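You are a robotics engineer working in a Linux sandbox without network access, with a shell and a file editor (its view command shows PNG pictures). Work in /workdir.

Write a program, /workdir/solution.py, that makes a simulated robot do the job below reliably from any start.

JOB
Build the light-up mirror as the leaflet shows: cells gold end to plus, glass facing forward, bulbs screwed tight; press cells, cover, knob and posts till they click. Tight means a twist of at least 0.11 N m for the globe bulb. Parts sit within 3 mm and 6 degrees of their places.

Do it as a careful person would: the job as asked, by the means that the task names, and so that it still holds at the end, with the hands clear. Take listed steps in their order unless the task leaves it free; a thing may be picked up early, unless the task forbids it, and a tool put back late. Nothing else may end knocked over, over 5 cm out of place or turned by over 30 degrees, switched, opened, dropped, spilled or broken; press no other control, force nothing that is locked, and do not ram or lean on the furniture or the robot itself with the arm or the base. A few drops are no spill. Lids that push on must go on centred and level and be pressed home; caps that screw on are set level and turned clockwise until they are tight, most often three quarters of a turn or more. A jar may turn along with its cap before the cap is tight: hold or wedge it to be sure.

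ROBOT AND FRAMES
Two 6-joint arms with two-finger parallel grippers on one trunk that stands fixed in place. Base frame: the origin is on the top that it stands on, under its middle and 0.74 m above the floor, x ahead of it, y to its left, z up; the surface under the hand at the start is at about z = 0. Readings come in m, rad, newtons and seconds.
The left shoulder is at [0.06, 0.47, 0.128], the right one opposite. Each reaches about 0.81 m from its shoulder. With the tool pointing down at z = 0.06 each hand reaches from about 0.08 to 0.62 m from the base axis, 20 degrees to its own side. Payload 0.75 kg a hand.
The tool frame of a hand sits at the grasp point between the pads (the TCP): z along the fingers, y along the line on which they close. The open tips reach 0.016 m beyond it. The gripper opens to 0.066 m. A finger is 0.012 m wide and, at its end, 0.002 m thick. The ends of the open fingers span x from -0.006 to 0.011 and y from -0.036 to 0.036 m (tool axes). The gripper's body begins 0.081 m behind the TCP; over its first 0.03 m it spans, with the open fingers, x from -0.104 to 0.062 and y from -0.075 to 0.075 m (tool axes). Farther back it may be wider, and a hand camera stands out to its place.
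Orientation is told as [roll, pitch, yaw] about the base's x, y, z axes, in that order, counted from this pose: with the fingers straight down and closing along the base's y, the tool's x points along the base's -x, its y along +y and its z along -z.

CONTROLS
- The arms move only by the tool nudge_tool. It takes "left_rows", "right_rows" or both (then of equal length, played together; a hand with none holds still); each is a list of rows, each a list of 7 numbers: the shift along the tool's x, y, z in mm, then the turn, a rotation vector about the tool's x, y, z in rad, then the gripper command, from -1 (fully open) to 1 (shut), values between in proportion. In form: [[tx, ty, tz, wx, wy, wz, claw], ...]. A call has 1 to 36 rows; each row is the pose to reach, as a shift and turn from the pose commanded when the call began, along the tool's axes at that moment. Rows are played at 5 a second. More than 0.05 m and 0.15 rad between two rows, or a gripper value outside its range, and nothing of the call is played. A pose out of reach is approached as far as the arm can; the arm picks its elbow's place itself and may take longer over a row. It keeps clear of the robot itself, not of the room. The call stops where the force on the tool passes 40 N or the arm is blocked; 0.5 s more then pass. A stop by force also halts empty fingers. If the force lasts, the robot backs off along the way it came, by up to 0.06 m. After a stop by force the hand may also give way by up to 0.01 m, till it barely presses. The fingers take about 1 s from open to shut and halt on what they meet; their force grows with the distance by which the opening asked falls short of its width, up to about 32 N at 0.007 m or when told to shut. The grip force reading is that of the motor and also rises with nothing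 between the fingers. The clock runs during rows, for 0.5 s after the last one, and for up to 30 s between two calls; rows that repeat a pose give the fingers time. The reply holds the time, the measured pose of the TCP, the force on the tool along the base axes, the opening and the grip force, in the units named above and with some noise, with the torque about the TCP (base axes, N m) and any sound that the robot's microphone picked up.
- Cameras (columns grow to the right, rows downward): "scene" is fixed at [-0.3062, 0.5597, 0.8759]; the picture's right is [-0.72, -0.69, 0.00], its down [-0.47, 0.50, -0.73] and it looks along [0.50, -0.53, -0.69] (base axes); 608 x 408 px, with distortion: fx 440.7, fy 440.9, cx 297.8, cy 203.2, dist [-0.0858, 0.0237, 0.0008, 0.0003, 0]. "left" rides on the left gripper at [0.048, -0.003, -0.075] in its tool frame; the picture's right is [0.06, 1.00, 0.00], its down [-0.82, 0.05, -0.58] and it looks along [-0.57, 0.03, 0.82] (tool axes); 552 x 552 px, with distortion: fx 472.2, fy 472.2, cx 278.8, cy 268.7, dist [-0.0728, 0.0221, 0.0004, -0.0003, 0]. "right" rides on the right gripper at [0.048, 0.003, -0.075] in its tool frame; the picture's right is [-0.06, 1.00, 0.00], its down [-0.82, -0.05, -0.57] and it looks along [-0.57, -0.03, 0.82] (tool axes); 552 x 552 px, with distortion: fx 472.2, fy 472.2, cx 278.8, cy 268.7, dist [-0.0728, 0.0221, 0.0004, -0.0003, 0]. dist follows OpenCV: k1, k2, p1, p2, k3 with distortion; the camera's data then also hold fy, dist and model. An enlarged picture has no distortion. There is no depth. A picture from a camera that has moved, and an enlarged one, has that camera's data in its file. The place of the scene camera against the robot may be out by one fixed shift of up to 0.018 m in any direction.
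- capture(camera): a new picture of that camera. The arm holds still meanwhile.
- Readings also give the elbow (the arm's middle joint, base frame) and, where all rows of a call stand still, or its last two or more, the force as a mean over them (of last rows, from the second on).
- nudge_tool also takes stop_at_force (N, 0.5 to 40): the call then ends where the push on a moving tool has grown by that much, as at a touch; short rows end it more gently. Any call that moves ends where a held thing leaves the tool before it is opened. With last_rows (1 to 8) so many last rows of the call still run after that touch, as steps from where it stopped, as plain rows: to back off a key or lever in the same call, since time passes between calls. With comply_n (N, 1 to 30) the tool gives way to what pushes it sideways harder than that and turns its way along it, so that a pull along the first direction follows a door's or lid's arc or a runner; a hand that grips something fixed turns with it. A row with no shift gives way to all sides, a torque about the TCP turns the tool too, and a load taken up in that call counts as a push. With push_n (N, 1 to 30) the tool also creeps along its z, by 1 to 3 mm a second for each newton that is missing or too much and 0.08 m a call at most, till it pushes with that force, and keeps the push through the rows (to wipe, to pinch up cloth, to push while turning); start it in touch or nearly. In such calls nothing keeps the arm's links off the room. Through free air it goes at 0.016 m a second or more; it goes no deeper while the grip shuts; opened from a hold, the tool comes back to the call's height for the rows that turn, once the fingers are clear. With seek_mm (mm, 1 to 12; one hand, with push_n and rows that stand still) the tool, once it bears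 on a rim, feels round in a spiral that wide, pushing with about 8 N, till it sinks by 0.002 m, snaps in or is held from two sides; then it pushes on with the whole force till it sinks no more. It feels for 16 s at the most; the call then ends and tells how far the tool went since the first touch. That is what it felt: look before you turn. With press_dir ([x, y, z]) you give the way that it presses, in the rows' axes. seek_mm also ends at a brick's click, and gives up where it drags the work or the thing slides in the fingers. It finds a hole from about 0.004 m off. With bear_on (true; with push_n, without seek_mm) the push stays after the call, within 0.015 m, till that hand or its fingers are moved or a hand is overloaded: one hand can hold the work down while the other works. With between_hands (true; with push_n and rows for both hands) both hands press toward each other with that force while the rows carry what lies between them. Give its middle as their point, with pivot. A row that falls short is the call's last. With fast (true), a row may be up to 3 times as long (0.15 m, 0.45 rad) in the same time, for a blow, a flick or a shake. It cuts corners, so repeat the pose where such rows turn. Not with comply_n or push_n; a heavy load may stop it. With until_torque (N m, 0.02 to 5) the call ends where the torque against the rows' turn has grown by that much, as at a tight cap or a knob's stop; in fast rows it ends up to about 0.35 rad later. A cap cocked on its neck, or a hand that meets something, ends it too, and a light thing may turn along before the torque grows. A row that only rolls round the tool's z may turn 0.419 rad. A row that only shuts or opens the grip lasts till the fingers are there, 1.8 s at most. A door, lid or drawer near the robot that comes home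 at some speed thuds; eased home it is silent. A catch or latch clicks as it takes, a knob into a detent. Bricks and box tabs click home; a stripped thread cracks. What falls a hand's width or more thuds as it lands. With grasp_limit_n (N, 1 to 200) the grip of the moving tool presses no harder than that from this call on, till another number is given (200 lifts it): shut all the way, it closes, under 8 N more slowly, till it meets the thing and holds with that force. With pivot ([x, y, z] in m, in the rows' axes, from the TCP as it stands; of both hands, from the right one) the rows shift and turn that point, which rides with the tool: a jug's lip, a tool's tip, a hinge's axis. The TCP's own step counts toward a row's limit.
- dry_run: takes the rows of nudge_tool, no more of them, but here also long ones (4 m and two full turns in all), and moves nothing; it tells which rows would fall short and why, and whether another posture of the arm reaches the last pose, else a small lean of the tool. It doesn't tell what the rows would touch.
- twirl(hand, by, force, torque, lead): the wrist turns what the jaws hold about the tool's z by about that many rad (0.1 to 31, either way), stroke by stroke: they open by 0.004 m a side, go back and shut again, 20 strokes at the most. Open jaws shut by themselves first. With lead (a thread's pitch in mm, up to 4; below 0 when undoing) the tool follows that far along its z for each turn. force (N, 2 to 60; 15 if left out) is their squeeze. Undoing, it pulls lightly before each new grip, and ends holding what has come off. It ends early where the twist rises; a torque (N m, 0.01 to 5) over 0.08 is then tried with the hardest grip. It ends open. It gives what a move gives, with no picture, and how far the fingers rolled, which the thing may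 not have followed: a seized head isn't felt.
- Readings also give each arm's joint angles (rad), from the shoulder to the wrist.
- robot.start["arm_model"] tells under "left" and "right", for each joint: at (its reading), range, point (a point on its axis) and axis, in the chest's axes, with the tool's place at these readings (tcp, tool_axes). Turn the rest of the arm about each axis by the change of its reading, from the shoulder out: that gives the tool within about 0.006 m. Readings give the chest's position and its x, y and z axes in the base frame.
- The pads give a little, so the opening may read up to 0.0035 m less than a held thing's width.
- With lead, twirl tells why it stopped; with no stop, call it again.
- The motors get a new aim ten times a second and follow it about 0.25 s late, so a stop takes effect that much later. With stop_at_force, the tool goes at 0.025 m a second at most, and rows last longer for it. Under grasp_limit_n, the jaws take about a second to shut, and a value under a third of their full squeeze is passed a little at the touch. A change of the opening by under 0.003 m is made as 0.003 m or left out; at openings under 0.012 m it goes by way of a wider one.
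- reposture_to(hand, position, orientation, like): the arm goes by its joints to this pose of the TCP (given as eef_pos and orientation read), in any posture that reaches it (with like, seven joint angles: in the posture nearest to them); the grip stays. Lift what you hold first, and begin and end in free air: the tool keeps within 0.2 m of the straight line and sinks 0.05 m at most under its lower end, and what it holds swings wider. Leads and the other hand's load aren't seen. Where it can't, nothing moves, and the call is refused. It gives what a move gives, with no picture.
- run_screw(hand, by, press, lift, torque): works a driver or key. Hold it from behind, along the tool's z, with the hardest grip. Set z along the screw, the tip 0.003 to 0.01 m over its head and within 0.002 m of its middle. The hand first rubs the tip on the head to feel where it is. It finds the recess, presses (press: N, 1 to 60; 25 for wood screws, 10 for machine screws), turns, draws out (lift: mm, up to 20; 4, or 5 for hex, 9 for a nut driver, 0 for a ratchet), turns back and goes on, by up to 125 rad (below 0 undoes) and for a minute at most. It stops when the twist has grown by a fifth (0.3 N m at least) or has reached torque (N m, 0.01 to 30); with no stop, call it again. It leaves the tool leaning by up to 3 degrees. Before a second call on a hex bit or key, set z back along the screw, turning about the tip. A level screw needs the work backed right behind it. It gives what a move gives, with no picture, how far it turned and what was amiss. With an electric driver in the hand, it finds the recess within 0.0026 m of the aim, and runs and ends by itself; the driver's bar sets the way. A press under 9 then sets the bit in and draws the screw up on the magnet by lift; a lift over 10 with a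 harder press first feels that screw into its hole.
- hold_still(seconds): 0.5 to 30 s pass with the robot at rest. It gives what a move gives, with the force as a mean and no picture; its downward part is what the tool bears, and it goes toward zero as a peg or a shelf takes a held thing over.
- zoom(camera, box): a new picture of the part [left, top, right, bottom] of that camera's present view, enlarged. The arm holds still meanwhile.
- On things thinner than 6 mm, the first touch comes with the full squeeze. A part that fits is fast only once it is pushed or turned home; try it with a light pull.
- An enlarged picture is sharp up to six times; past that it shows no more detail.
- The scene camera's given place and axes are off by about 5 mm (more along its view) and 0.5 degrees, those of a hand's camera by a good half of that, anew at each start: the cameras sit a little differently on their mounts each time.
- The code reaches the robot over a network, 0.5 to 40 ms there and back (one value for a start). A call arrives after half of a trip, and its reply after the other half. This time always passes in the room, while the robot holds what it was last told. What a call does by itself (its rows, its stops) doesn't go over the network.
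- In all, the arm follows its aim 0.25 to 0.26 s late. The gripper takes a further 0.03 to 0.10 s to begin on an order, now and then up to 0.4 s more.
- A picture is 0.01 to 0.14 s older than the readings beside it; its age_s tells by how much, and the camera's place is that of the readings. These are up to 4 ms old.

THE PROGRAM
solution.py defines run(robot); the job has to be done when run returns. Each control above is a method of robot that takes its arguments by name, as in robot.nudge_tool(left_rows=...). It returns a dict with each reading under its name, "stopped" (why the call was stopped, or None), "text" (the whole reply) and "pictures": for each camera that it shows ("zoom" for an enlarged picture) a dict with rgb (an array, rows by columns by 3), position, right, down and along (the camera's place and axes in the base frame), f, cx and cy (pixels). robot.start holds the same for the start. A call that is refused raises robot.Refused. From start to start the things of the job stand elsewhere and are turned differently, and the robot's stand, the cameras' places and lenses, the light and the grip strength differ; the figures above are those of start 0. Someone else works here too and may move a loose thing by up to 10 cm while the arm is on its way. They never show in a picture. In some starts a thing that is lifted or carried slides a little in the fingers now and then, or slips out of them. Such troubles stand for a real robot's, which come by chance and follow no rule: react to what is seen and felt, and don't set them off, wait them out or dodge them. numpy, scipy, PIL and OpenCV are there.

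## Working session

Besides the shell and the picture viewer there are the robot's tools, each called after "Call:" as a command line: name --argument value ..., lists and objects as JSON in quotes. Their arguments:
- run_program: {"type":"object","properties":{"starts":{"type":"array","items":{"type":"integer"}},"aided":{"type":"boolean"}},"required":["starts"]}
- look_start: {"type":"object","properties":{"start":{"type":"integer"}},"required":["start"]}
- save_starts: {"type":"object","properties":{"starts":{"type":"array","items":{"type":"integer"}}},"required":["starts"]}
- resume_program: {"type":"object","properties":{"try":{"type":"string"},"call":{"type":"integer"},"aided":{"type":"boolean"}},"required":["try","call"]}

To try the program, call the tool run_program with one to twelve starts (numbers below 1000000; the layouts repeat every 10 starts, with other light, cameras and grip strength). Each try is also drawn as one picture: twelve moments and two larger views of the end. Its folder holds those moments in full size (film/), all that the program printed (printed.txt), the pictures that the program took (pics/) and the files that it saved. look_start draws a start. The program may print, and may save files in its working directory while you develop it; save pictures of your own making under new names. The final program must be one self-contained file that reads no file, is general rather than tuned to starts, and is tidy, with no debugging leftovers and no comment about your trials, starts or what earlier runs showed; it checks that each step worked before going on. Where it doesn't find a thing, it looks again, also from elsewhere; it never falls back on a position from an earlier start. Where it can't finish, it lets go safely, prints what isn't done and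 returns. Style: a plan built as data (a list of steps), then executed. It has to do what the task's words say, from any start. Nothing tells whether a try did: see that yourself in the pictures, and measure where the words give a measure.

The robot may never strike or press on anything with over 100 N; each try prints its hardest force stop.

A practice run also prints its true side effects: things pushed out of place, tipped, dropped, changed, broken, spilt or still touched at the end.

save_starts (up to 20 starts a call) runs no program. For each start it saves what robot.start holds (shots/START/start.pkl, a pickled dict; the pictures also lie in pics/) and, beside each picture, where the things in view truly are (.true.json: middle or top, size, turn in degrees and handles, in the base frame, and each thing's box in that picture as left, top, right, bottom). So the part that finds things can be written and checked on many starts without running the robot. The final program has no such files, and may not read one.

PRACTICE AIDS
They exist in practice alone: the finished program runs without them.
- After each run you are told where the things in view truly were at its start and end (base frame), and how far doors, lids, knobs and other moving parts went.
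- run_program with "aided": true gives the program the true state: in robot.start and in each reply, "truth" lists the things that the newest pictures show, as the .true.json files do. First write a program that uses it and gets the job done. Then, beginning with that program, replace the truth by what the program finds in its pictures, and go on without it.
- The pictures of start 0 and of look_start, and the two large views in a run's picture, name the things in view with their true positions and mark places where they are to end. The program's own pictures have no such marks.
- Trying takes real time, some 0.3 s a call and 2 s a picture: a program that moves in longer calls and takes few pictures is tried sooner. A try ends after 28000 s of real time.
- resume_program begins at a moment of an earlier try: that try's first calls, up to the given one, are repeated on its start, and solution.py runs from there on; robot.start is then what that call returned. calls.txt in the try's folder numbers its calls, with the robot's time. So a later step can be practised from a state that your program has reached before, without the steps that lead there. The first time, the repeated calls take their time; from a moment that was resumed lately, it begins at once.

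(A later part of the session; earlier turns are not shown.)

```bash
cd /workdir; wc -l src/*.py; cat build.sh; cat src/s5_job.py
```

```text
   133 src/dbg.py
    43 src/drop.py
    36 src/drop2.py
     2 src/only.py
   772 src/s1_core.py
   151 src/s2_kit.py
   327 src/s3_arm.py
   325 src/s4_cell.py
   645 src/s5_job.py
  2434 total
#!/bin/sh
# build.sh            -> final solution.py ; build.sh a.py b.py -> with dev files appended
cd /workdir
if [ $# -eq 0 ]; then cat src/s[0-9]_*.py | grep -v '^ *note(' > solution.py; else cat src/s[0-9]_*.py "$@" > solution.py; fi


# ---------------------------------------------------------------- the plan

@dataclass(frozen=True)
class Kind:
    """How a kind of part is held and fitted."""
    holds: tuple            # the points that the fingers may close on, the best first
    width: float            # how wide the part is there
    lift: float             # how far it must rise to leave its tray
    depth: float            # how far above its seat it first meets what takes it
    marks: tuple            # the points of it that must find their way in
    shy: float = 3.0        # how far above its seat it may stop before it is pressed
    play: float = 0.8       # how far the marks may be off for a try
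    headings: tuple = (90, -90)
    turns: tuple = (0,)     # turns about z that leave the part the same
    deep: float = 0.0       # how far the middle of the pads goes past the point that they close on
    room: tuple = (9, 7)    # how far each finger stands off it on taking it and at the seat
    askew: float = 90.0     # by how many degrees it may lean as it is put in

    @cached_property
    def grasps(self):
        """Poses of the tool in the part's frame, each with a cost."""
        return [(1.5 * rank, pointing(hold, heading, lean) @ pose(Z * self.deep - PADS))
                for (rank, hold), lean, heading in product(enumerate(self.holds), LEANS, self.headings)]


ROUND, FOOT = tuple(range(0, 360, 30)), ((0, 0, 0),)
KINDS = {
    "cell": Kind(((0, 0, 0), (0, 18, 0), (0, -18, 0)), 18, 25, 23, ((0, -32, 0), (0, 32, 0)), 7, deep=-4, room=(9, 2)),
    "cover": Kind(((0, 0, 18),), 12, 20, 6, ((0, -40, 0), (0, 40, 0)), turns=(0, 180)),
    "knob": Kind(((0, 0, 8),), 26, 25, 11, FOOT, headings=ROUND, deep=-3),
    "post": Kind(((0, 0, 122), (0, 0, 80)), 22, 35, 24, FOOT, 6, headings=(90, -90, 0, 180), turns=(0, 180)),
    "mirror": Kind(((0, 0, 97),), 6, 35, 131, ((0, -92, 0), (0, 92, 0)), play=1.2),
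    "rail": Kind(((0, 0, 14), (0, 50, 14), (0, -50, 14)), 32, 20, 11, ((0, -100, 0), (0, 100, 0)), turns=(0, 180)),
    "bulb": Kind(((0, 0, 40.5),), 33, 35, 7.5, FOOT, 4, headings=ROUND, turns=ROUND, deep=7.5, askew=5),
    "magnifier": Kind(((0, 0, 70.2),), 56, 35, 24, FOOT, headings=(0, 180), deep=12, room=(5, 5)),
}
LEANS = (0, 10, 18, 26, -15, -25, 35, -35, 45, -45, 55, -55, 65, -65, 90, -90, 135, -135, 180)


@dataclass(frozen=True)
class Step:
    action: str             # "press" till it clicks, "set" in, or "screw" tight
    part: str
    host: str
    seat: tuple             # where the part ends, in its host's frame


PLAN = [
    Step("press", "cell", "plinth", (-9.5, 62, 15)),
    Step("press", "cell", "plinth", (-40.5, 62, 15)),
    Step("press", "cover", "plinth", (-25, 62, 24)),
    Step("press", "knob", "plinth", (-30, -30, 30.5)),
    Step("press", "post", "plinth", (45, -100, 6)),
    Step("press", "post", "plinth", (45, 100, 6)),
    Step("set", "mirror", "plinth", (45, 0, 30)),
    Step("set", "rail", "plinth", (45, 0, 150.2)),
    *[Step(action, "bulb", "rail", (0, y, z))
      for y in (93, 31, -31, -93) for action, z in (("set", 23.5), ("screw", 15.4))],
    Step("set", "magnifier", "plinth", (-30, -92, 6)),
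]


def lay_out(cell):
    """Puts the kit into the cell: the plinth, and the parts as they come in their two trays."""
    snug, lying = spread((0.6, 0.6, 0.15), (0.4, 0.4, 0.8)), spread((1, 1, 0.15), (0.2, 0.2, 1))
    plinth = cell.add("plinth", plinth_shape())
    small, large = cell.add("bulb tray", tray_shape()), cell.add("frame tray", tray_shape(half_y=88, top=24))
    for y in (43, -43):
        cell.add("cell", cell_shape(), small, pose((-14, y, 31)), lying)
    cell.add("cover", cover_shape(), small, pose((-88, 35, 22)), lying)
    cell.add("knob", knob_shape(), small, pose((-88, -55, 22)), lying)
    for x in (45, 105):
        for y in (40, -40):
            cell.add("bulb", bulb_shape(), small, pose((x, y, 6)), snug)
    for x in (85, -85):
        cell.add("post", post_shape(), large, pose((x, 0, 6)), snug)
    cell.add("mirror", mirror_shape(), large, pose((0, 62, 6), Z * 90 * DEG), snug)
    cell.add("rail", rail_shape(), large, pose((0, -62, 24), Z * 90 * DEG), lying)
    cell.add("magnifier", magnifier_shape(), large, pose((0, 0, 6), Z * 90 * DEG), snug)
    cell.holders = [plinth, small, large]


# ---------------------------------------------------------------- doing a step

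@dataclass
class Way:
    """A way to take a part somewhere."""
    cost: float
    arm: Arm
    grasp: np.ndarray       # the tool's pose in the part's frame
    opening: float
    end: np.ndarray


def fingertip(tool):
    """The height of the lowest corner of the fingertips."""
    return apply(tool, TIPS)[2] - 6 * abs(tool[2, 0])


def slant(tool):
    """How awkward it is that the fingers do not point straight down."""
    sway, down = abs(tool[2, 1]), min(1, -tool[2, 2])
    return 3 * np.arccos(down) + 6 * sway if sway < 0.55 and down > 0.4 else np.inf


def strain(arm, tool, rise, gap):
    """How awkward it is for an arm to come down by rise to that pose of its tool."""
    if (low := arm.solve(tool, margin=0.08)) is None or (high := arm.solve(raised(tool, rise), low, 0.08)) is None:
        return np.inf
    if (gaps := np.array([gap(low), gap(high)])).min() < -0.5:
        return np.inf
    return slant(tool) + abs(low[5]) / 2 + (12 - gaps).clip(0).sum() / 8 + 2 * max(0, 0.9 - high[2])


GRIPPED = spread(1, (0.5, 1, 0.7))      # how a part may shift as the pads close on it
LET_GO = spread(1, 1)
GLOBE = (0, 0, 40.5)
STROKE = 2.8        # rad of one turn of the wrist
TWIST = 0.35        # N m that a bulb must take; 0.11 are asked for
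TRIES = 9


class Fitting:
    """One part's way to its seat."""

    def __init__(self, cell, action, part, host, seat):
        self.cell, self.vision, self.kind = cell, cell.vision, KINDS[part.name]
        self.action, self.part, self.host, self.seat = action, part, host, seat
        self.depth, self.turns, self.askew = self.kind.depth, self.kind.turns, self.kind.askew
        self.arm = self.grasp = self.home = None
        self.finished, self.upright, self.tries, self.failed = False, True, 0, []

    @property
    def done(self):
        return self.finished and self.part.parent is self.host and self.over_seat

    @property
    def over_seat(self):
        return norm(self.misses()[:, :2], axis=1).max() < 12

    @property
    def seated(self):
        return norm(self.misses()[:, :2], axis=1).max() < 4 and abs(self.misses()[:, 2]).max() < max(4, self.kind.shy)

    @property
    def held(self):
        return self.arm is not None and self.part.parent is self.arm

    @property
    def gripped(self):
        return self.arm.width > max(1.2, self.kind.width / 2)

    def attempt(self):
        """Goes on from where the part is now."""
        self.tries += 1
        try:
            if self.tries > 1:
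                self.recover()
            if self.action != "screw":
                self.bring()
            elif self.over_seat:
                self.screw()
            else:
                raise Trouble("it is not in its socket")
        except Lost:
            raise
        except (Trouble, self.cell.robot.Refused) as trouble:
            note(traceback.format_exc())
            print(f"{self.part.name}: {trouble}")
        if self.tries >= TRIES and not self.done:
            raise Trouble(f"the {self.part.name} cannot be fitted")

    def bring(self):
        if self.held and not self.choose_seat():
            self.put_back()
        if not self.held and not self.seated:
            if not (way := self.way_to_seat(self.part.pose)):
                if not self.rearrange():
                    self.shove()
                return
            self.seat, self.upright = inverse(self.host.pose) @ way.end, True
            self.fetch(way)
        if self.held:
            self.insert()
            if self.action == "press":
                self.arm.bear_down(self.part.pose[:3, 3], lambda: self.clicked() or self.height() < -1.2)
            self.release()
        if self.part.parent is not self.host:
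            self.part.hang(self.host, self.part.pose, LET_GO)
        if self.action == "press" and not self.clicked():
            self.push_home()
        self.finished = True
        self.cell.heard.clear()

    def recover(self):
        """Finds out, after a trouble, where the part and its host are."""
        self.free_hand()
        self.cell.find(self.host if self.held else self.part, not self.held)

    def free_hand(self):
        """Lifts the part clear, or takes the fingers off it if it is in its seat or no longer between them."""
        arm, part = self.arm, self.part
        if self.held:
            arm.grip(0)
            if self.gripped and not self.seated:
                self.lift()
                return
            part.hang(self.host if self.gripped else self.cell.table, part.pose, LET_GO)
            part.known = self.gripped
        if arm is not None and norm(arm.pose[:3, 3] - part.middle) < 120:
            if arm.width > 1.2:
                arm.grip(max(arm.width, self.kind.width + 2 * self.kind.room[1]))
            with suppress(NoWay):
                arm.rise(35)
            arm.grip(OPEN)

    def abandon(self):
        self.free_hand()
        if self.held:
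            self.put_back()

    def put_back(self):
        """Puts the part back where it came from."""
        back = Fitting(self.cell, "set", self.part, *self.home)
        back.arm, back.grasp, back.home, back.depth = self.arm, self.grasp, self.home, self.kind.lift - 15
        back.turns, back.askew = (0,), 90
        back.choose_seat()
        try:
            back.insert()
        except NoWay:
            raise
        except Trouble:
            back.descend()
        back.let_go(self.part.pose, LET_GO)

    # taking

    def spares(self, grasp):
        """Whether the hand, behind its fingers, stays clear of the part."""
        centres, radii = apply(grasp, HAND_BALLS[:, :3]), HAND_BALLS[:, 3]
        return all((solid.gap(centres) > radii).all() for solid in self.part.shape.solids)

    def grasps(self, place):
        """The tool poses that hold the part where it has that pose, clear of what it lies on, each with a cost."""
        floor = apply(place, self.part.shape.corners())[:, 2].min() + 1.5
        for cost, grasp in self.kind.grasps:
            if slant(tool := place @ grasp) < np.inf and self.spares(grasp):
                tool = tool @ pose(Z * max(0, floor - fingertip(tool)) / tool[2, 2])
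                failures = sum(abs(apply(tool - other, AROUND)).max() < 9 for other in self.failed)
                if failures < 2:
                    yield cost + 1.5 * failures, tool

    def best_way(self, place, ends, rise):
        """The least awkward way to take the part from place and lower it by rise to one of these poses, or None.
        The more a pose is turned from the first, the more it costs."""
        kind, cell, motion = self.kind, self.cell, ends[0] @ inverse(place)
        grasps = [(cost + slant(tool) + slant(motion @ tool), cost, tool) for cost, tool in self.grasps(place)]
        turning = [0.6 * norm(rotation_vector(inverse(end) @ ends[0])) for end in ends]
        nested = any(norm((host.pose @ nest - place)[:3, 3]) < 12 for host, nest in cell.nests[self.part.name])
        for (room, tips), arm in product(((kind.room[0], True), (3, not nested)), cell.nearest_arms(place)):
            best = Way(np.inf, arm, None, kind.width + 2 * room, None)
            at_start = cell.gauge(arm, [self.part], best.opening, alone=True, tips=tips)
            at_end = cell.gauge(arm, [self.part], kind.width + 4, alone=True, tips=False)
            for least, cost, tool in sorted(grasps, key=first):
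                if least < best.cost and (cost := cost + strain(arm, tool, kind.lift + 10, at_start)) < best.cost:
                    grasp = inverse(place) @ tool
                    for end, extra in zip(ends, turning):
                        if (total := cost + strain(arm, end @ grasp, rise, at_end) + extra) < best.cost:
                            best.cost, best.grasp, best.end = total, grasp, end
            if best.cost < np.inf:
                return best
        return None

    def way_to_seat(self, place):
        ends = [self.host.pose @ self.seat @ turned(Z, turn * DEG) for turn in self.turns]
        return self.best_way(place, ends, self.depth + 40)

    def rearrange(self):
        """Lays the part down in a place from which there is a way to its seat. Tells whether it could."""
        part, offers = self.part, []
        if not self.best_way(part.pose, [part.pose], 0):
            return False
        for holder, place in islice(self.cell.free_places(part), 200):
            if (way := self.best_way(part.pose, [place], 40)) and (onward := self.way_to_seat(place)):
                offers.append((way.cost + 2 * onward.cost, way, holder))
            if len(offers) == 6:
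                break
        if offers:
            _, way, holder = min(offers, key=first)
            note("rearrange", len(offers), holder.name, show(way.end))
            self.fetch(way)
            self.home = holder, inverse(holder.pose) @ way.end
            self.put_back()
        return bool(offers)

    def shoves(self):
        """Ways to push the part, with shut fingers, along what it lies on to where it has more room."""
        cell, part = self.cell, self.part
        points, floor = apply(part.pose, part.shape.outline(AFAR)[0][::4]), cell.heights(part.middle[None])[0]
        distances = cell.clearance([part, cell.holder_under(part.middle)])
        gaps = {arm: cell.gauge(arm, [part], 0, alone=True) for arm in cell.arms}
        lengths = np.arange(0, 200, 10)
        for along in circle(0, 1, Z, 48)[0]:
            rooms = np.array([distances(points + along * length).min() for length in lengths])
            free = np.minimum.accumulate(rooms) > min(0, rooms[0]) - 2
            free &= (lengths > 20) & (rooms > 12) & (cell.heights(part.middle + np.outer(lengths, along)) <= floor)
            costs = np.where(free, lengths / 40 + (30 - rooms).clip(0) / 4, np.inf)
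            ahead, aside = ((points - part.middle) @ axis for axis in (along, np.cross(Z, along)))
            behind = part.middle + along * (ahead[abs(aside) < 14].min(initial=0) - 12)
            behind[2] = max(floor + 3, part.middle[2] - 2)
            for arm, heading, lean in product(cell.arms, ROUND, (0, 25)) if free.any() else ():
                tool = pointing(behind, heading, lean) @ pose(-TIPS)
< truncated lines 329-350 >
...rtips to be clear above the part."""
        return apply(self.part.pose, self.part.shape.corners())[:, 2].max() - fingertip(tool) + 6

    def close_in(self, opening):
        """Brings the open fingers round the part."""
        part, arm = self.part, self.arm

        def above(height):
            return raised(part.pose @ self.grasp, height)
        top = self.headroom(above(0))
        self.cell.withdraw(self.cell.other(arm))
        arm.grip(OPEN)
        arm.travel(above(top + 25))
        part.loosen(spread((1, 1, 0), (0, 0, 0.4)), pose(part.middle))
        sight = self.vision.follow(self.vision.snap(arm.camera), part, pose(part.middle))[part]
        if not sight.good or (sight.quality < 0.45 and self.tries == 1):
            raise Trouble("it is not as it was")
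        arm.grip(opening)
        for _ in range(3):
            arm.steady(above(top), 1.0)
            if not self.vision.look(arm.camera, part.middle, 150)[part].good:
                raise Trouble("it is not where it was")
            note("fetch miss", arm.pose[:3, 3] - above(top)[:3, 3])
            if norm((arm.pose - above(top))[:2, 3]) < 1.3:
                break
        arm.rise(above(0)[2, 3] - arm.pose[2, 3], 4)
        note("at grasp", arm.pose[:3, 3] - above(0)[:3, 3])
        if arm.pose[2, 3] > above(0)[2, 3] + 2:
            arm.rise(above(0)[2, 3] - arm.pose[2, 3], 2)
        if norm((arm.pose - above(0))[:3, 3]) > 4.5:
            raise Trouble("the fingers did not get round it")

    def take(self, force=200):
        self.arm.grip(0, force)
        if not 0.8 * self.kind.width - 1 < self.arm.width < self.kind.width + 2.5:
            raise Trouble("the fingers missed it")

    def fetch(self, way):
        part, self.arm, self.grasp = self.part, way.arm, way.grasp
        note("grasp", way.arm.side, f"{np.arccos(-(part.pose @ way.grasp)[2, 2].clip(-1)) / DEG:.0f}/{np.arccos(-(way.end @ way.grasp)[2, 2].clip(-1)) / DEG:.0f}", way.cost, way.opening, show(way.grasp), show(self.seat))
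        self.failed.append(part.pose @ way.grasp)
        self.close_in(way.opening)
        self.take()
        self.failed.pop()
        if part.parent in self.cell.holders:
            part.parent.loosen(FLAT / 2)
        if not self.over_seat:
            self.home = part.parent, inverse(part.parent.pose) @ part.pose
        part.hang(self.arm, part.pose, GRIPPED * (1 if self.tries == 1 else 2.5), self.arm.pads)
        self.lift()
        self.check_hold(self.arm.camera)

    def lift(self):
        """Lifts the part clear of its seat, or of whatever else it stands in."""
        if self.over_seat:
            height = self.depth + 10 - self.height()
        else:
            holder, place = self.home
            height = self.kind.lift + (holder.pose @ place - self.part.pose)[2, 3]
        if height > 0:
            self.arm.rise(height)

    def check_hold(self, camera, focus=None, span=None):
        """Looks how the part sits between the pads now."""
        part, arm = self.part, self.arm
        if not self.gripped:
            raise Trouble("it slipped out of the fingers")
        picture = self.vision.snap(camera, focus, span)
        part.loosen(SLIDE * (0.7, 1.5, 1, 1, 1, 0.8), arm.pads)
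        sights = self.vision.fit(picture) if camera is arm.camera else self.vision.follow(picture, part, arm.pads)
        note("held", arm.width, show(inverse(part.pose) @ arm.pose @ inverse(self.grasp)))
        return sights

    # putting in

    def above_seat(self, height):
        """The tool pose that holds the part that high above its seat: upright, or else with the hand as it took it."""
        seat, tool = self.host.pose @ self.seat, inverse(self.part.pose) @ self.arm.pose
        if self.upright:
            return raised(seat @ tool, height)
        misses = apply(seat @ self.grasp @ inverse(tool), self.kind.marks) - apply(seat, self.kind.marks)
        return pose(-np.r_[misses[:, :2].mean(0), misses[:, 2].min() - height]) @ seat @ self.grasp

    def choose_seat(self):
        """Finds a turn of the seat that can be reached with the part as it sits in the fingers now."""
        gap, seat = self.cell.gauge(self.arm, [self.part], alone=True, tips=False), self.seat
        may_lean = (self.grasp @ inverse(self.arm.pose) @ self.part.pose)[2, 2] > np.cos(self.askew * DEG)
        for self.upright, turn in product((True, False) if may_lean else (True,), self.turns):
            self.seat = seat @ turned(Z, turn * DEG)
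            if strain(self.arm, self.above_seat(0), self.depth + 25, lambda joints: gap(joints) + 2) < np.inf:
                return True
        self.seat = seat
        return False

    def misses(self):
        """How far each of the part's marks is from where it belongs."""
        return apply(self.part.pose, self.kind.marks) - apply(self.host.pose @ self.seat, self.kind.marks)

    def height(self):
        return self.misses()[:, 2].max()

    def watch(self, height):
        """Lets the free hand's camera see the part's marks, at about that height, against the host."""
        camera, place = self.cell.other(self.arm).camera, raised(self.host.pose @ self.seat, height + 6)
        length = norm(self.kind.marks[0])
        views = [(place[:3, 3], 90 + length)] if length < 50 else [(mark, 90) for mark in apply(place, self.kind.marks)]
        return [self.vision.look(camera, *view) for view in views]

    def oversee(self):
        """Makes sure, with the free hand's camera, of the part in the hand and of its host."""
        camera, place = self.cell.other(self.arm).camera, (self.host.pose @ self.seat)[:3, 3] + Z * (self.depth + 10)
        sights = self.check_hold(camera, place, 220 + norm(self.kind.marks[0]))
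        if sights[self.host].length > 150 and not sights[self.host].good and self.tries < 5:
            raise Trouble(f"the {self.host.name} is not where it was")

    def viewpoints(self):
        """Takes the free hand from one place to the next from which it sees the seat."""
        target = (self.host.pose @ self.seat)[:3, 3] + Z * (self.depth + 10)
        others = [self.arm.solve(self.above_seat(height)) for height in (0, self.depth + 30)]
        others = [joints for joints in others if joints is not None]
        for _ in range(2):
            for _ in self.cell.tour(self.cell.other(self.arm), target, [self.part], 6, others=others):
                self.oversee()
                self.watch(self.height())
                yield

    def insert(self):
        """Tries, from ever other views and in the end a little off the aim, till the part goes down into its seat."""
        kind, arm = self.kind, self.arm
        arm.travel(self.above_seat(self.depth + 25))
        self.check_hold(arm.camera)
        self.vision.look(self.cell.scene, self.part.middle, 260)
        viewpoints = self.viewpoints()
        next(viewpoints, None)
        arm.settle(self.above_seat(self.depth + 10))
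        self.cell.heard.clear()
        for attempt in range(10):
            next(viewpoints, None)
            probe = 0.3 * max(0, attempt - 3) * np.array([np.cos(2.4 * attempt), np.sin(2.4 * attempt), 0])
            for _ in range(3):
                marks = apply(inverse(arm.pose) @ self.part.pose, kind.marks)
                arm.steady(pose(probe) @ self.above_seat(self.depth + 3), kind.play, marks)
                self.part.loosen(spread(0.2, 0.15), arm.pads)
                self.watch(self.depth)
                note("hover", self.misses().ravel())
                if norm((self.misses() - probe)[:, :2], axis=1).max() < kind.play + 0.3:
                    break
            freely = self.descend()
            self.host.loosen(FLAT * (self.host is not self.cell.table))
            if self.clicked():
                return
            self.oversee()
            note("lowered", self.misses().ravel())
            if self.height() < kind.shy + 2.5 * freely:
                return
            self.lift()
            if not self.choose_seat():
                break
        raise Trouble("it would not go in")

    def descend(self):
        """Lowers the part bit by bit, till it is at its seat or held up. Tells whether it got there freely."""
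        while (height := self.misses()[:, 2].mean()) > 0.8 and not self.clicked():
            inside = height < self.depth - 8
            if self.arm.bearing() > (11 if inside else 7):
                break
            self.arm.rise(-min(height + 1, 14 if inside and self.arm.bearing() < 4 else 6), 3.5)
            note("  down", self.misses().ravel(), self.arm.bearing(), self.cell.heard)
        freely = self.arm.bearing() < 4
        self.arm.ease()
        return freely

    def clicked(self):
        return self.action == "press" and any(word in sound for sound in self.cell.heard for word in ("snap", "click"))

    def push_home(self):
        """Presses the part home from above, with shut fingers."""
        arm, top = self.arm, apply(self.part.pose, Z * self.part.shape.corners()[:, 2].max())
        gap = self.cell.gauge(arm, [self.part], 0, alone=True, tips=False)
        tools = [pointing(top, heading, lean) @ pose(-TIPS) for heading in ROUND for lean in (0, 10, 20)]
        tool = min(tools, key=lambda tool: strain(arm, tool, 25, gap))
        self.cell.withdraw(self.cell.other(arm))
        arm.grip(0)
        arm.travel(raised(tool, 25))
        arm.steady(raised(tool, self.kind.shy + 2), 1.5)
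        arm.rise(tool[2, 3] - arm.pose[2, 3] - 1, 2)
        arm.bear_down(apply(tool, TIPS), self.clicked)
        arm.rise(25)
        arm.grip(OPEN)
        if not self.clicked():
            raise Trouble("it did not click")
        self.part.hang(self.host, self.host.pose @ self.seat, LET_GO / 2)

    def let_go(self, place, deviation):
        """Opens the fingers, draws them off the part and looks at it."""
        part, arm = self.part, self.arm
        part.hang(self.host, place, deviation)
        for thing in {self.host, self.cell.holders[0]} - {self.cell.table}:
            thing.loosen(FLAT / 3)
        arm.grip(self.kind.width + 2 * self.kind.room[1])
        arm.rise(self.headroom(arm.pose) + 10)
        arm.grip(OPEN)
        return self.vision.look(arm.camera)

    def release(self):
        sights = [self.let_go(self.host.pose @ self.seat, LET_GO), *self.watch(0)]
        note("left", show(inverse(self.host.pose @ self.seat) @ self.part.pose))
        if not self.clicked() and not (self.seated and any(sight[self.part].good for sight in sights)):
            raise Trouble("it did not stay in its seat")

    # screwing

    def screw(self):
        """Turns the part, stroke by stroke and following it down, till it takes a twist of TWIST."""
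        part = self.part
        self.arm = arm = self.cell.nearest_arms(part.pose)[0]
        outward = np.arctan2(*(part.pose[:3, 3] - arm.pivots[0])[1::-1]) / DEG
        self.grasp = inverse(part.pose) @ pointing(apply(part.pose, GLOBE) + Z * 4, outward)
        self.close_in(self.kind.width + 2 * self.kind.room[0])
        to_go = self.height() + 1
        part.loosen(spread((0, 0, 3), 0))
        arm.roll(-STROKE / 2)
        for stroke in range(12):
            self.take(16)
            free = arm.roll(STROKE, np.clip(to_go - 1.3 * stroke, 0, 1.3), 0.1, until_torque=0.15)
            note(tell(self, "stroke"))
            if not free:
                break
            arm.grip(self.kind.width + 9)
            arm.roll(-STROKE)
        self.take()
        tight = not free and arm.twist(TWIST)
        note(tell(self, f"tight {tight}"))
        sight = self.let_go(raised(self.host.pose @ self.seat, 2), spread((0.5, 0.5, 3), 1))[part]
        note("screwed", show(inverse(self.host.pose @ self.seat) @ part.pose))
        self.finished = tight and sight.good and self.height() < 4
        if not self.finished:
            raise Trouble("it is not yet tight")


# ---------------------------------------------------------------- doing the job

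def learn(cell, arm):
    """Lets a hand learn its errors by seeing the holders from several sides. Tells how well the views agree."""
    plinth, *trays = cell.holders
    tray, matches = min(trays, key=lambda t: norm(t.pose[:3, 3] - arm.pivots[0])), []
    cell.calibrate(arm)
    for holder, count, distances in ((plinth, 1, (330, 290)), (plinth, 3, (230, 280)), (tray, 2, (310, 360))):
        for _ in cell.tour(arm, apply(holder.pose, Z * 30), [holder], count, distances, (45, 60, 75), 45):
            matches.append(cell.pin(cell.vision.snap(arm.camera), holder))
    note("learnt", arm.side, np.array(matches), arm.offsets.error / DEG, arm.base.error, arm.camera.link.error * (1, 1, 1, 57, 57, 57), "cast", np.median(arm.camera.casts, 0), np.median(cell.scene.casts, 0))
    cell.withdraw(arm)
    return np.mean(sorted(matches)[:3])


def get_bearings(cell):
    """Finds the holders, and has each arm learn its errors."""
    plinth = cell.holders[0]
    cell.survey()
    leaflet = [(x, y, z) for x, z in ((160, 0), (400, 0), (400, 275), (285, 275)) for y in (-220, 220)]
    cell.backdrop = [(plinth.pose, Solid(leaflet))]
    for arm in cell.arms:
        for needed in (0.7, 0.65, 0):
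            undo = cell.vision.remember(plinth)
            if learn(cell, arm) > needed:
                break
            undo()


def assign(cell):
    """Gives each step of the plan its part; a step that screws works on the part of the step before."""
    stock, fittings = list(cell.things), []
    for step in PLAN:
        part = fittings[-1].part if step.action == "screw" else stock.pop([t.name for t in stock].index(step.part))
        host = next(t for t in cell.things if t.name == step.host)
        fittings.append(Fitting(cell, step.action, part, host, pose(step.seat)))
        cell.nests[step.part].append((host, pose(step.seat)))
    return fittings


def work_through(fittings):
    """Always works on the first step that is not done."""
    while not all(fitting.done for fitting in fittings):
        for fitting in fittings:
            fitting.finished = fitting.done
        next(fitting for fitting in fittings if not fitting.finished).attempt()


def clear_hands(cell, fittings):
    """Puts back what is still held, and takes both hands away from the work."""
    moves = [fitting.abandon for fitting in fittings if fitting.tries and not fitting.done]
    for move in moves + [partial(cell.withdraw, arm) for arm in cell.arms]:
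        try:
            move()
        except (Trouble, cell.robot.Refused) as trouble:
            print("on leaving:", trouble)


def run(robot):
    cell = Cell(robot)
    lay_out(cell)
    fittings = assign(cell)
    try:
        get_bearings(cell)
        work_through(fittings)
    except (Trouble, robot.Refused) as trouble:
        print("giving up:", trouble)
    clear_hands(cell, fittings)
    left = [f"{fitting.action} {fitting.part.name}" for fitting in fittings if not fitting.done]
    print("not done: " + ", ".join(left) if left else "the mirror is built")
```

```bash
cd /workdir; cat dev/txt.sh; cat src/drop2.py; cat src/dbg.py | head -140
```

```text
#!/bin/sh
# txt.sh RUN [from-pattern] : dbg text without picture lines
f=$(ls -d /workdir/runs/$1* | head -1)/dbg.txt
sed -n "/${2:-==}/,\$p" $f | grep -v '^  #' | grep -v '^  File\|^    [ a-zA-Z~^]\|^Traceback' | sed 's/  */ /g' | cut -c1-${3:-150}


# practice only: lets parts fall just after they are lifted, to try the recovery
TRIES = 6
DROPS = {}
SALT, STEPS = 11, (1, 3, 5, 6, 7, 8, 12, 16)
_lift = Fitting.lift
def lift_(self):
    k = DBG['fittings'].index(self) if self in DBG['fittings'] else -1
    if k not in DROPS: return _lift(self)
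    height, arm, robot = DROPS.pop(k), self.arm, self.cell.robot
    real = robot.nudge_tool
    def fake(**kw):
        rows = kw[arm.side + '_rows']
        rows = [r[:6] + [1 - min(66, arm.width + 8) / 33 if i >= len(rows) - 2 else r[6]] for i, r in enumerate(rows)]
        real(**{arm.side + '_rows': rows + rows[-1:]})
        return dict(real(**{arm.side + '_rows': [[0] * 6 + [1]] * 5}), stopped='let fall')
    path = arm.straight(raised(arm.pose_at(arm.aim), height))
    robot.__dict__['nudge_tool'] = fake
    try: arm.play(path + path[-1:])
    finally:
        del robot.__dict__['nudge_tool']
        note('DROP', k, self.part.name, height); _print('DROP', k, self.part.name, int(height))
Fitting.lift = lift_
def work_through(fittings):
    robot, lost = fittings[0].cell.robot, []
    g = np.random.default_rng(int(abs(robot.start['left_eef_pos'][0] * 1e4 + robot.start['pictures']['scene']['position'][0] * 1e6)) + SALT)
    DROPS.update({k: g.uniform(20, 62) for k in STEPS})
    for k, f in enumerate(fittings):
        if 'post' in lost and f.part.name in ('mirror', 'rail', 'bulb') or 'rail' in lost and f.part.name == 'bulb': continue
        if f.action == 'screw' or k in (10, 14): continue
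        try:
            while not f.done: f.attempt()
        except Trouble as t:
            print('LOST', t); lost.append(f.part.name)
            with suppress(Trouble): f.abandon()


import pickle, time, os, traceback
np.set_printoptions(precision=2, suppress=True, linewidth=170)
DBG = dict(n=0, tag='', log=[], keep=False, dir='.')
def overlay(vision, picture, sights=None):
    im = picture.rgb[..., ::-1].copy()
    for t in ([t for t in vision.things if t.known] + [t for t in (sights or {}) if t not in vision.things]):
        m = vision.visible(picture, t, t.pose)[0]
        if m.sum() < 2: continue
        px = vision.trace(picture, t, t.pose, m)[1].round().astype(int)
        im[px[:, 1], px[:, 0]] = (0, 255, 0) if sights is None or sights[t].good else (0, 0, 255)
    return im if picture.camera.name == 'scene' else im[::-1, ::-1].copy()
def said(sights): return ' '.join(f'{t.name[:6]}:{s.length:.0f}/{s.edges:.2f}/{s.colour:.2f}' + ('' if s.good else '!') for t, s in sights.items() if s.length > 0)
def record(vision, picture, sights, what=''):
    DBG['n'] += 1; n = DBG['n']
    ok, jpg = cv2.imencode('.jpg', overlay(vision, picture, sights), [1, 90])
    cam = picture.camera
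    DBG['log'].append(dict(n=n, tag=DBG['tag'], what=what, cam=cam.name, over=jpg, raw=cv2.imencode('.png', picture.rgb)[1] if DBG['keep'] else cv2.imencode('.jpg', picture.rgb, [1, 93])[1],
        f=picture.focal, c=picture.centre, pose=cam.pose, text=said(sights or {}),
        things=[(t.name, t.pose, sights[t].good if sights else None, getattr(t.parent, 'name', getattr(t.parent, 'side', None))) for t in vision.things if t.known],
        arms=[(a.pose, a.width, a.joints) for a in vision.arms], truth=DBG.get('last', {}).get('truth'), call=vision.cell.robot.n))
    note(f'  #{n} {cam.name[0]} {what}', said(sights or {}))
_fit, _acq = Vision.fit, Vision.acquire
def fit_(self, picture, things=None, start=None, widest=14):
    s = _fit(self, picture, things, start, widest)
    if not DBG.get('in'): record(self, picture, s)
    return s
def acq_(self, picture, things, *a, **k):
    DBG['in'] = True; t = time.time()
    r = _acq(self, picture, things, *a, **k); DBG['in'] = False
    if r or not k.get('bar', a[5] if len(a) > 5 else 0): record(self, picture, defaultdict(Sight, {t: self.judge(picture, t) for t in things if t.known}), f'acquire {things[0].name} {r:.2f} {time.time()-t:.0f}s')
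    return r
Vision.fit, Vision.acquire = fit_, acq_
_cal = Cell.calibrate
def cal_(self, arm):
    DBG['in'] = True; _cal(self, arm); DBG['in'] = False
Cell.calibrate = cal_
def calsum():
    c = sorted(DBG.pop('cal'), key=lambda r: -r[0]); best = c[0]
    other = next((r for r in c if norm(r[1] - best[1]) > 1.5), c[-1])
    return f"{best[0]:.2f} {best[1].round(1)} x{sum(norm(r[1] - best[1]) < 0.7 for r in c)} next {other[0]:.2f} {other[1].round(1)}"
def show(m): return np.r_[m[:3, 3], rotation_vector(m) / DEG].round(1)
TXT = []
def dump():
    pickle.dump(DBG.get('calls'), open(DBG['dir'] + '/calls.pkl', 'wb'))
    pickle.dump(DBG['log'], open(DBG['dir'] + '/log.pkl', 'wb')); open(DBG['dir'] + '/dbg.txt', 'w').write('\n'.join(TXT) + '\n')
_call = Cell.call
def call_(self, control, **k):
    r = _call(self, control, **k)
    if control != 'zoom': DBG['reply'] = r
    for a in self.arms:
        if a.side + '_rows' in k and a.command is not None:
            row = k[a.side + '_rows'][-1]; _, piv, ax = a._chain(a.joints); m = a._chain(a.joints)[0]
            J = np.c_[np.cross(ax, m[:3, 3] - piv) / 1000, ax]
            DBG.setdefault('calls', []).append(dict(n=self.robot.n, tag=DBG['tag'], side=a.side, cmd=a._invert(a.command @ pose(row[:3], row[3:6]), a.joints), q=a.joints, aim=a.aim, rows=len(k[a.side + '_rows']),
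                tau=J @ np.r_[r[a.side + '_ft_force'], r[a.side + '_wrist_torque']], F=r[a.side + '_ft_force'], J=J))
    odd = {a: b for a, b in r.items() if not any(w in a for w in ('eef', 'orient', 'force', 'torque', 'width', 'joint', 'elbow', 'chest', 'clock', 'text', 'pictures', 'truth', 'arm_model', 'allow', 'so far', 'stopped in')) and b}
    if control == 'zoom': odd = {a: b for a, b in odd.items() if a == 'heard'}
    if odd: note('   !', self.robot.n, control, {a: b for a, b in odd.items() if not a.startswith('stop') or a == 'stopped'})
    return r
Cell.call = call_
_print = print
def note(*a):
    if len(a) == 1 and a[0] is None: return
    s = ' '.join(str(np.round(x, 2)) if isinstance(x, float) else str(x) for x in a); TXT.append(s.replace('array', ''))
    if DBG.get('echo'): _print(TXT[-1])
def print(*a): note('PRINT', *a); _print(*a)
class Counter:
    def __init__(self, robot, start, n): self.robot, self.start, self.n, self.Refused = robot, start, n, robot.Refused
    def __getattr__(self, name):
        def f(**k):
            self.n += 1
            DBG['last'] = getattr(self.robot, name)(**k)
            return DBG['last']
        return f
ARMKEYS = 'joints aim lag trend command drag opening adrift width'.split()
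def save_state(cell, k):
    nodes = cell.things + cell.arms + [cell.table]
    st = {a: b for a, b in cell.robot.start.items() if a != 'pictures'}
    st['pictures'] = {n: {**p, 'rgb': p['rgb'].shape} if not isinstance(p['rgb'], tuple) else p for n, p in cell.robot.start['pictures'].items()}
    DBG.setdefault('states', {})[k] = dict(call=cell.robot.n, start=st, mean=cell.belief.mean.copy(), cov=cell.belief.cov.astype(np.float64).copy(),
        things=[(t.link.anchor.copy(), t.known, nodes.index(t.parent) if t.parent else None) for t in cell.things],
        arms=[{a: np.copy(getattr(arm, a)) if isinstance(getattr(arm, a), np.ndarray) else getattr(arm, a) for a in ARMKEYS} for arm in cell.arms],
        backdrop=[(p, s.corners) for p, s in cell.backdrop], casts=[np.median(c.casts, 0) for c in (cell.scene, *(a.camera for a in cell.arms))])
    pickle.dump(DBG['states'], open(DBG['dir'] + '/states.pkl', 'wb'))
def restore(cell, S):
    nodes = cell.things + cell.arms + [cell.table]
    cell.belief.mean, cell.belief.cov = S['mean'], S['cov']
    for t, (a, k, p) in zip(cell.things, S['things']): t.link.anchor, t.known, t.parent = a, k, (None if p is None else nodes[p])
    for arm, d in zip(cell.arms, S['arms']): arm.__dict__.update(d)
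    cell.backdrop = [(p, Solid(c)) for p, c in S['backdrop']]
    for c, v in zip((cell.scene, *(a.camera for a in cell.arms)), S.get('casts', ())): c.casts = [v]
STATE = None
def only(robot): return range(17)
_attempt, _bearings, _assign, _run = Fitting.attempt, get_bearings, assign, run
def attempt_(self):
    cell, k = self.cell, DBG['fittings'].index(self)
    if not self.tries: save_state(cell, k)
    DBG['tag'] = f"{k}{self.part.name}"; note('==', k, self.part.name, self.action, 'call', cell.robot.n, DBG.get('reply', {}).get('clock'))
    _attempt(self)
    if self.done: save_state(cell, k + 1)
    dump()
Fitting.attempt = attempt_
def assign(cell):
    DBG['fittings'] = fs = _assign(cell)
    for k, f in enumerate(fs): f.finished = bool(STATE and k < STATE['k'])
    return [f for k, f in enumerate(fs) if k in only(cell.robot) and not f.finished]
def get_bearings(cell):
    DBG['cell'] = cell
    if STATE: restore(cell, STATE)
    else: _bearings(cell); note([show(h.pose) for h in cell.holders])
def run(robot):
    t = time.time(); start, n = robot.start, 0
    if STATE:
        start, n = dict(STATE['start']), STATE['call']
        start['pictures'] = {a: {**p, 'rgb': np.zeros(p['rgb'], np.uint8)} for a, p in start['pictures'].items()}
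    try: _run(Counter(robot, start, n))
    except Exception as e: TXT.append(traceback.format_exc()); _print('EXC', DBG['tag'], repr(e))
    _print('real', int(time.time() - t), 'pics', DBG['n']); dump()
def tell(job, w):
    arm = job.arm; r = DBG['reply']
    return f"{w} j6 {arm.joints[5]:.2f} T {r[arm.side + '_wrist_torque'][2]} w {arm.width:.1f} {arm.pose[:3, 3] - (job.part.pose @ job.grasp)[:3, 3]}"
def keep_hunt(hunt, place):
    H = DBG.setdefault('hunts', [])
    H.append(dict(tag=DBG['tag'], name=hunt.part.name, pose=place, truth=DBG.get('last', {}).get('truth'), holders=[h.pose for h in hunt.cell.holders], nests=[h.pose @ p for h, p in hunt.cell.nests[hunt.part.name]], views=DBG.pop('views')))
    pickle.dump(H, open(DBG['dir'] + '/hunts.pkl', 'wb')); return len(H) - 1
_add = Hunt.add
def add_(self, picture):
    _add(self, picture); p, bodies, blots = self.views[-1]
    DBG.setdefault('views', []).append(dict(jpg=cv2.imencode('.jpg', p.rgb, [1, 96])[1], f=p.focal, cx=p.centre[0], cy=p.centre[1], pose=p.camera.pose, cast=p.cast, truth=DBG.get('last', {}).get('truth'), blots=blots.astype(np.float32),
        bodies=[(m, [(s.corners.astype(np.float32), s.openings) for s in solids]) for m, solids in bodies]))
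Hunt.add = add_
```

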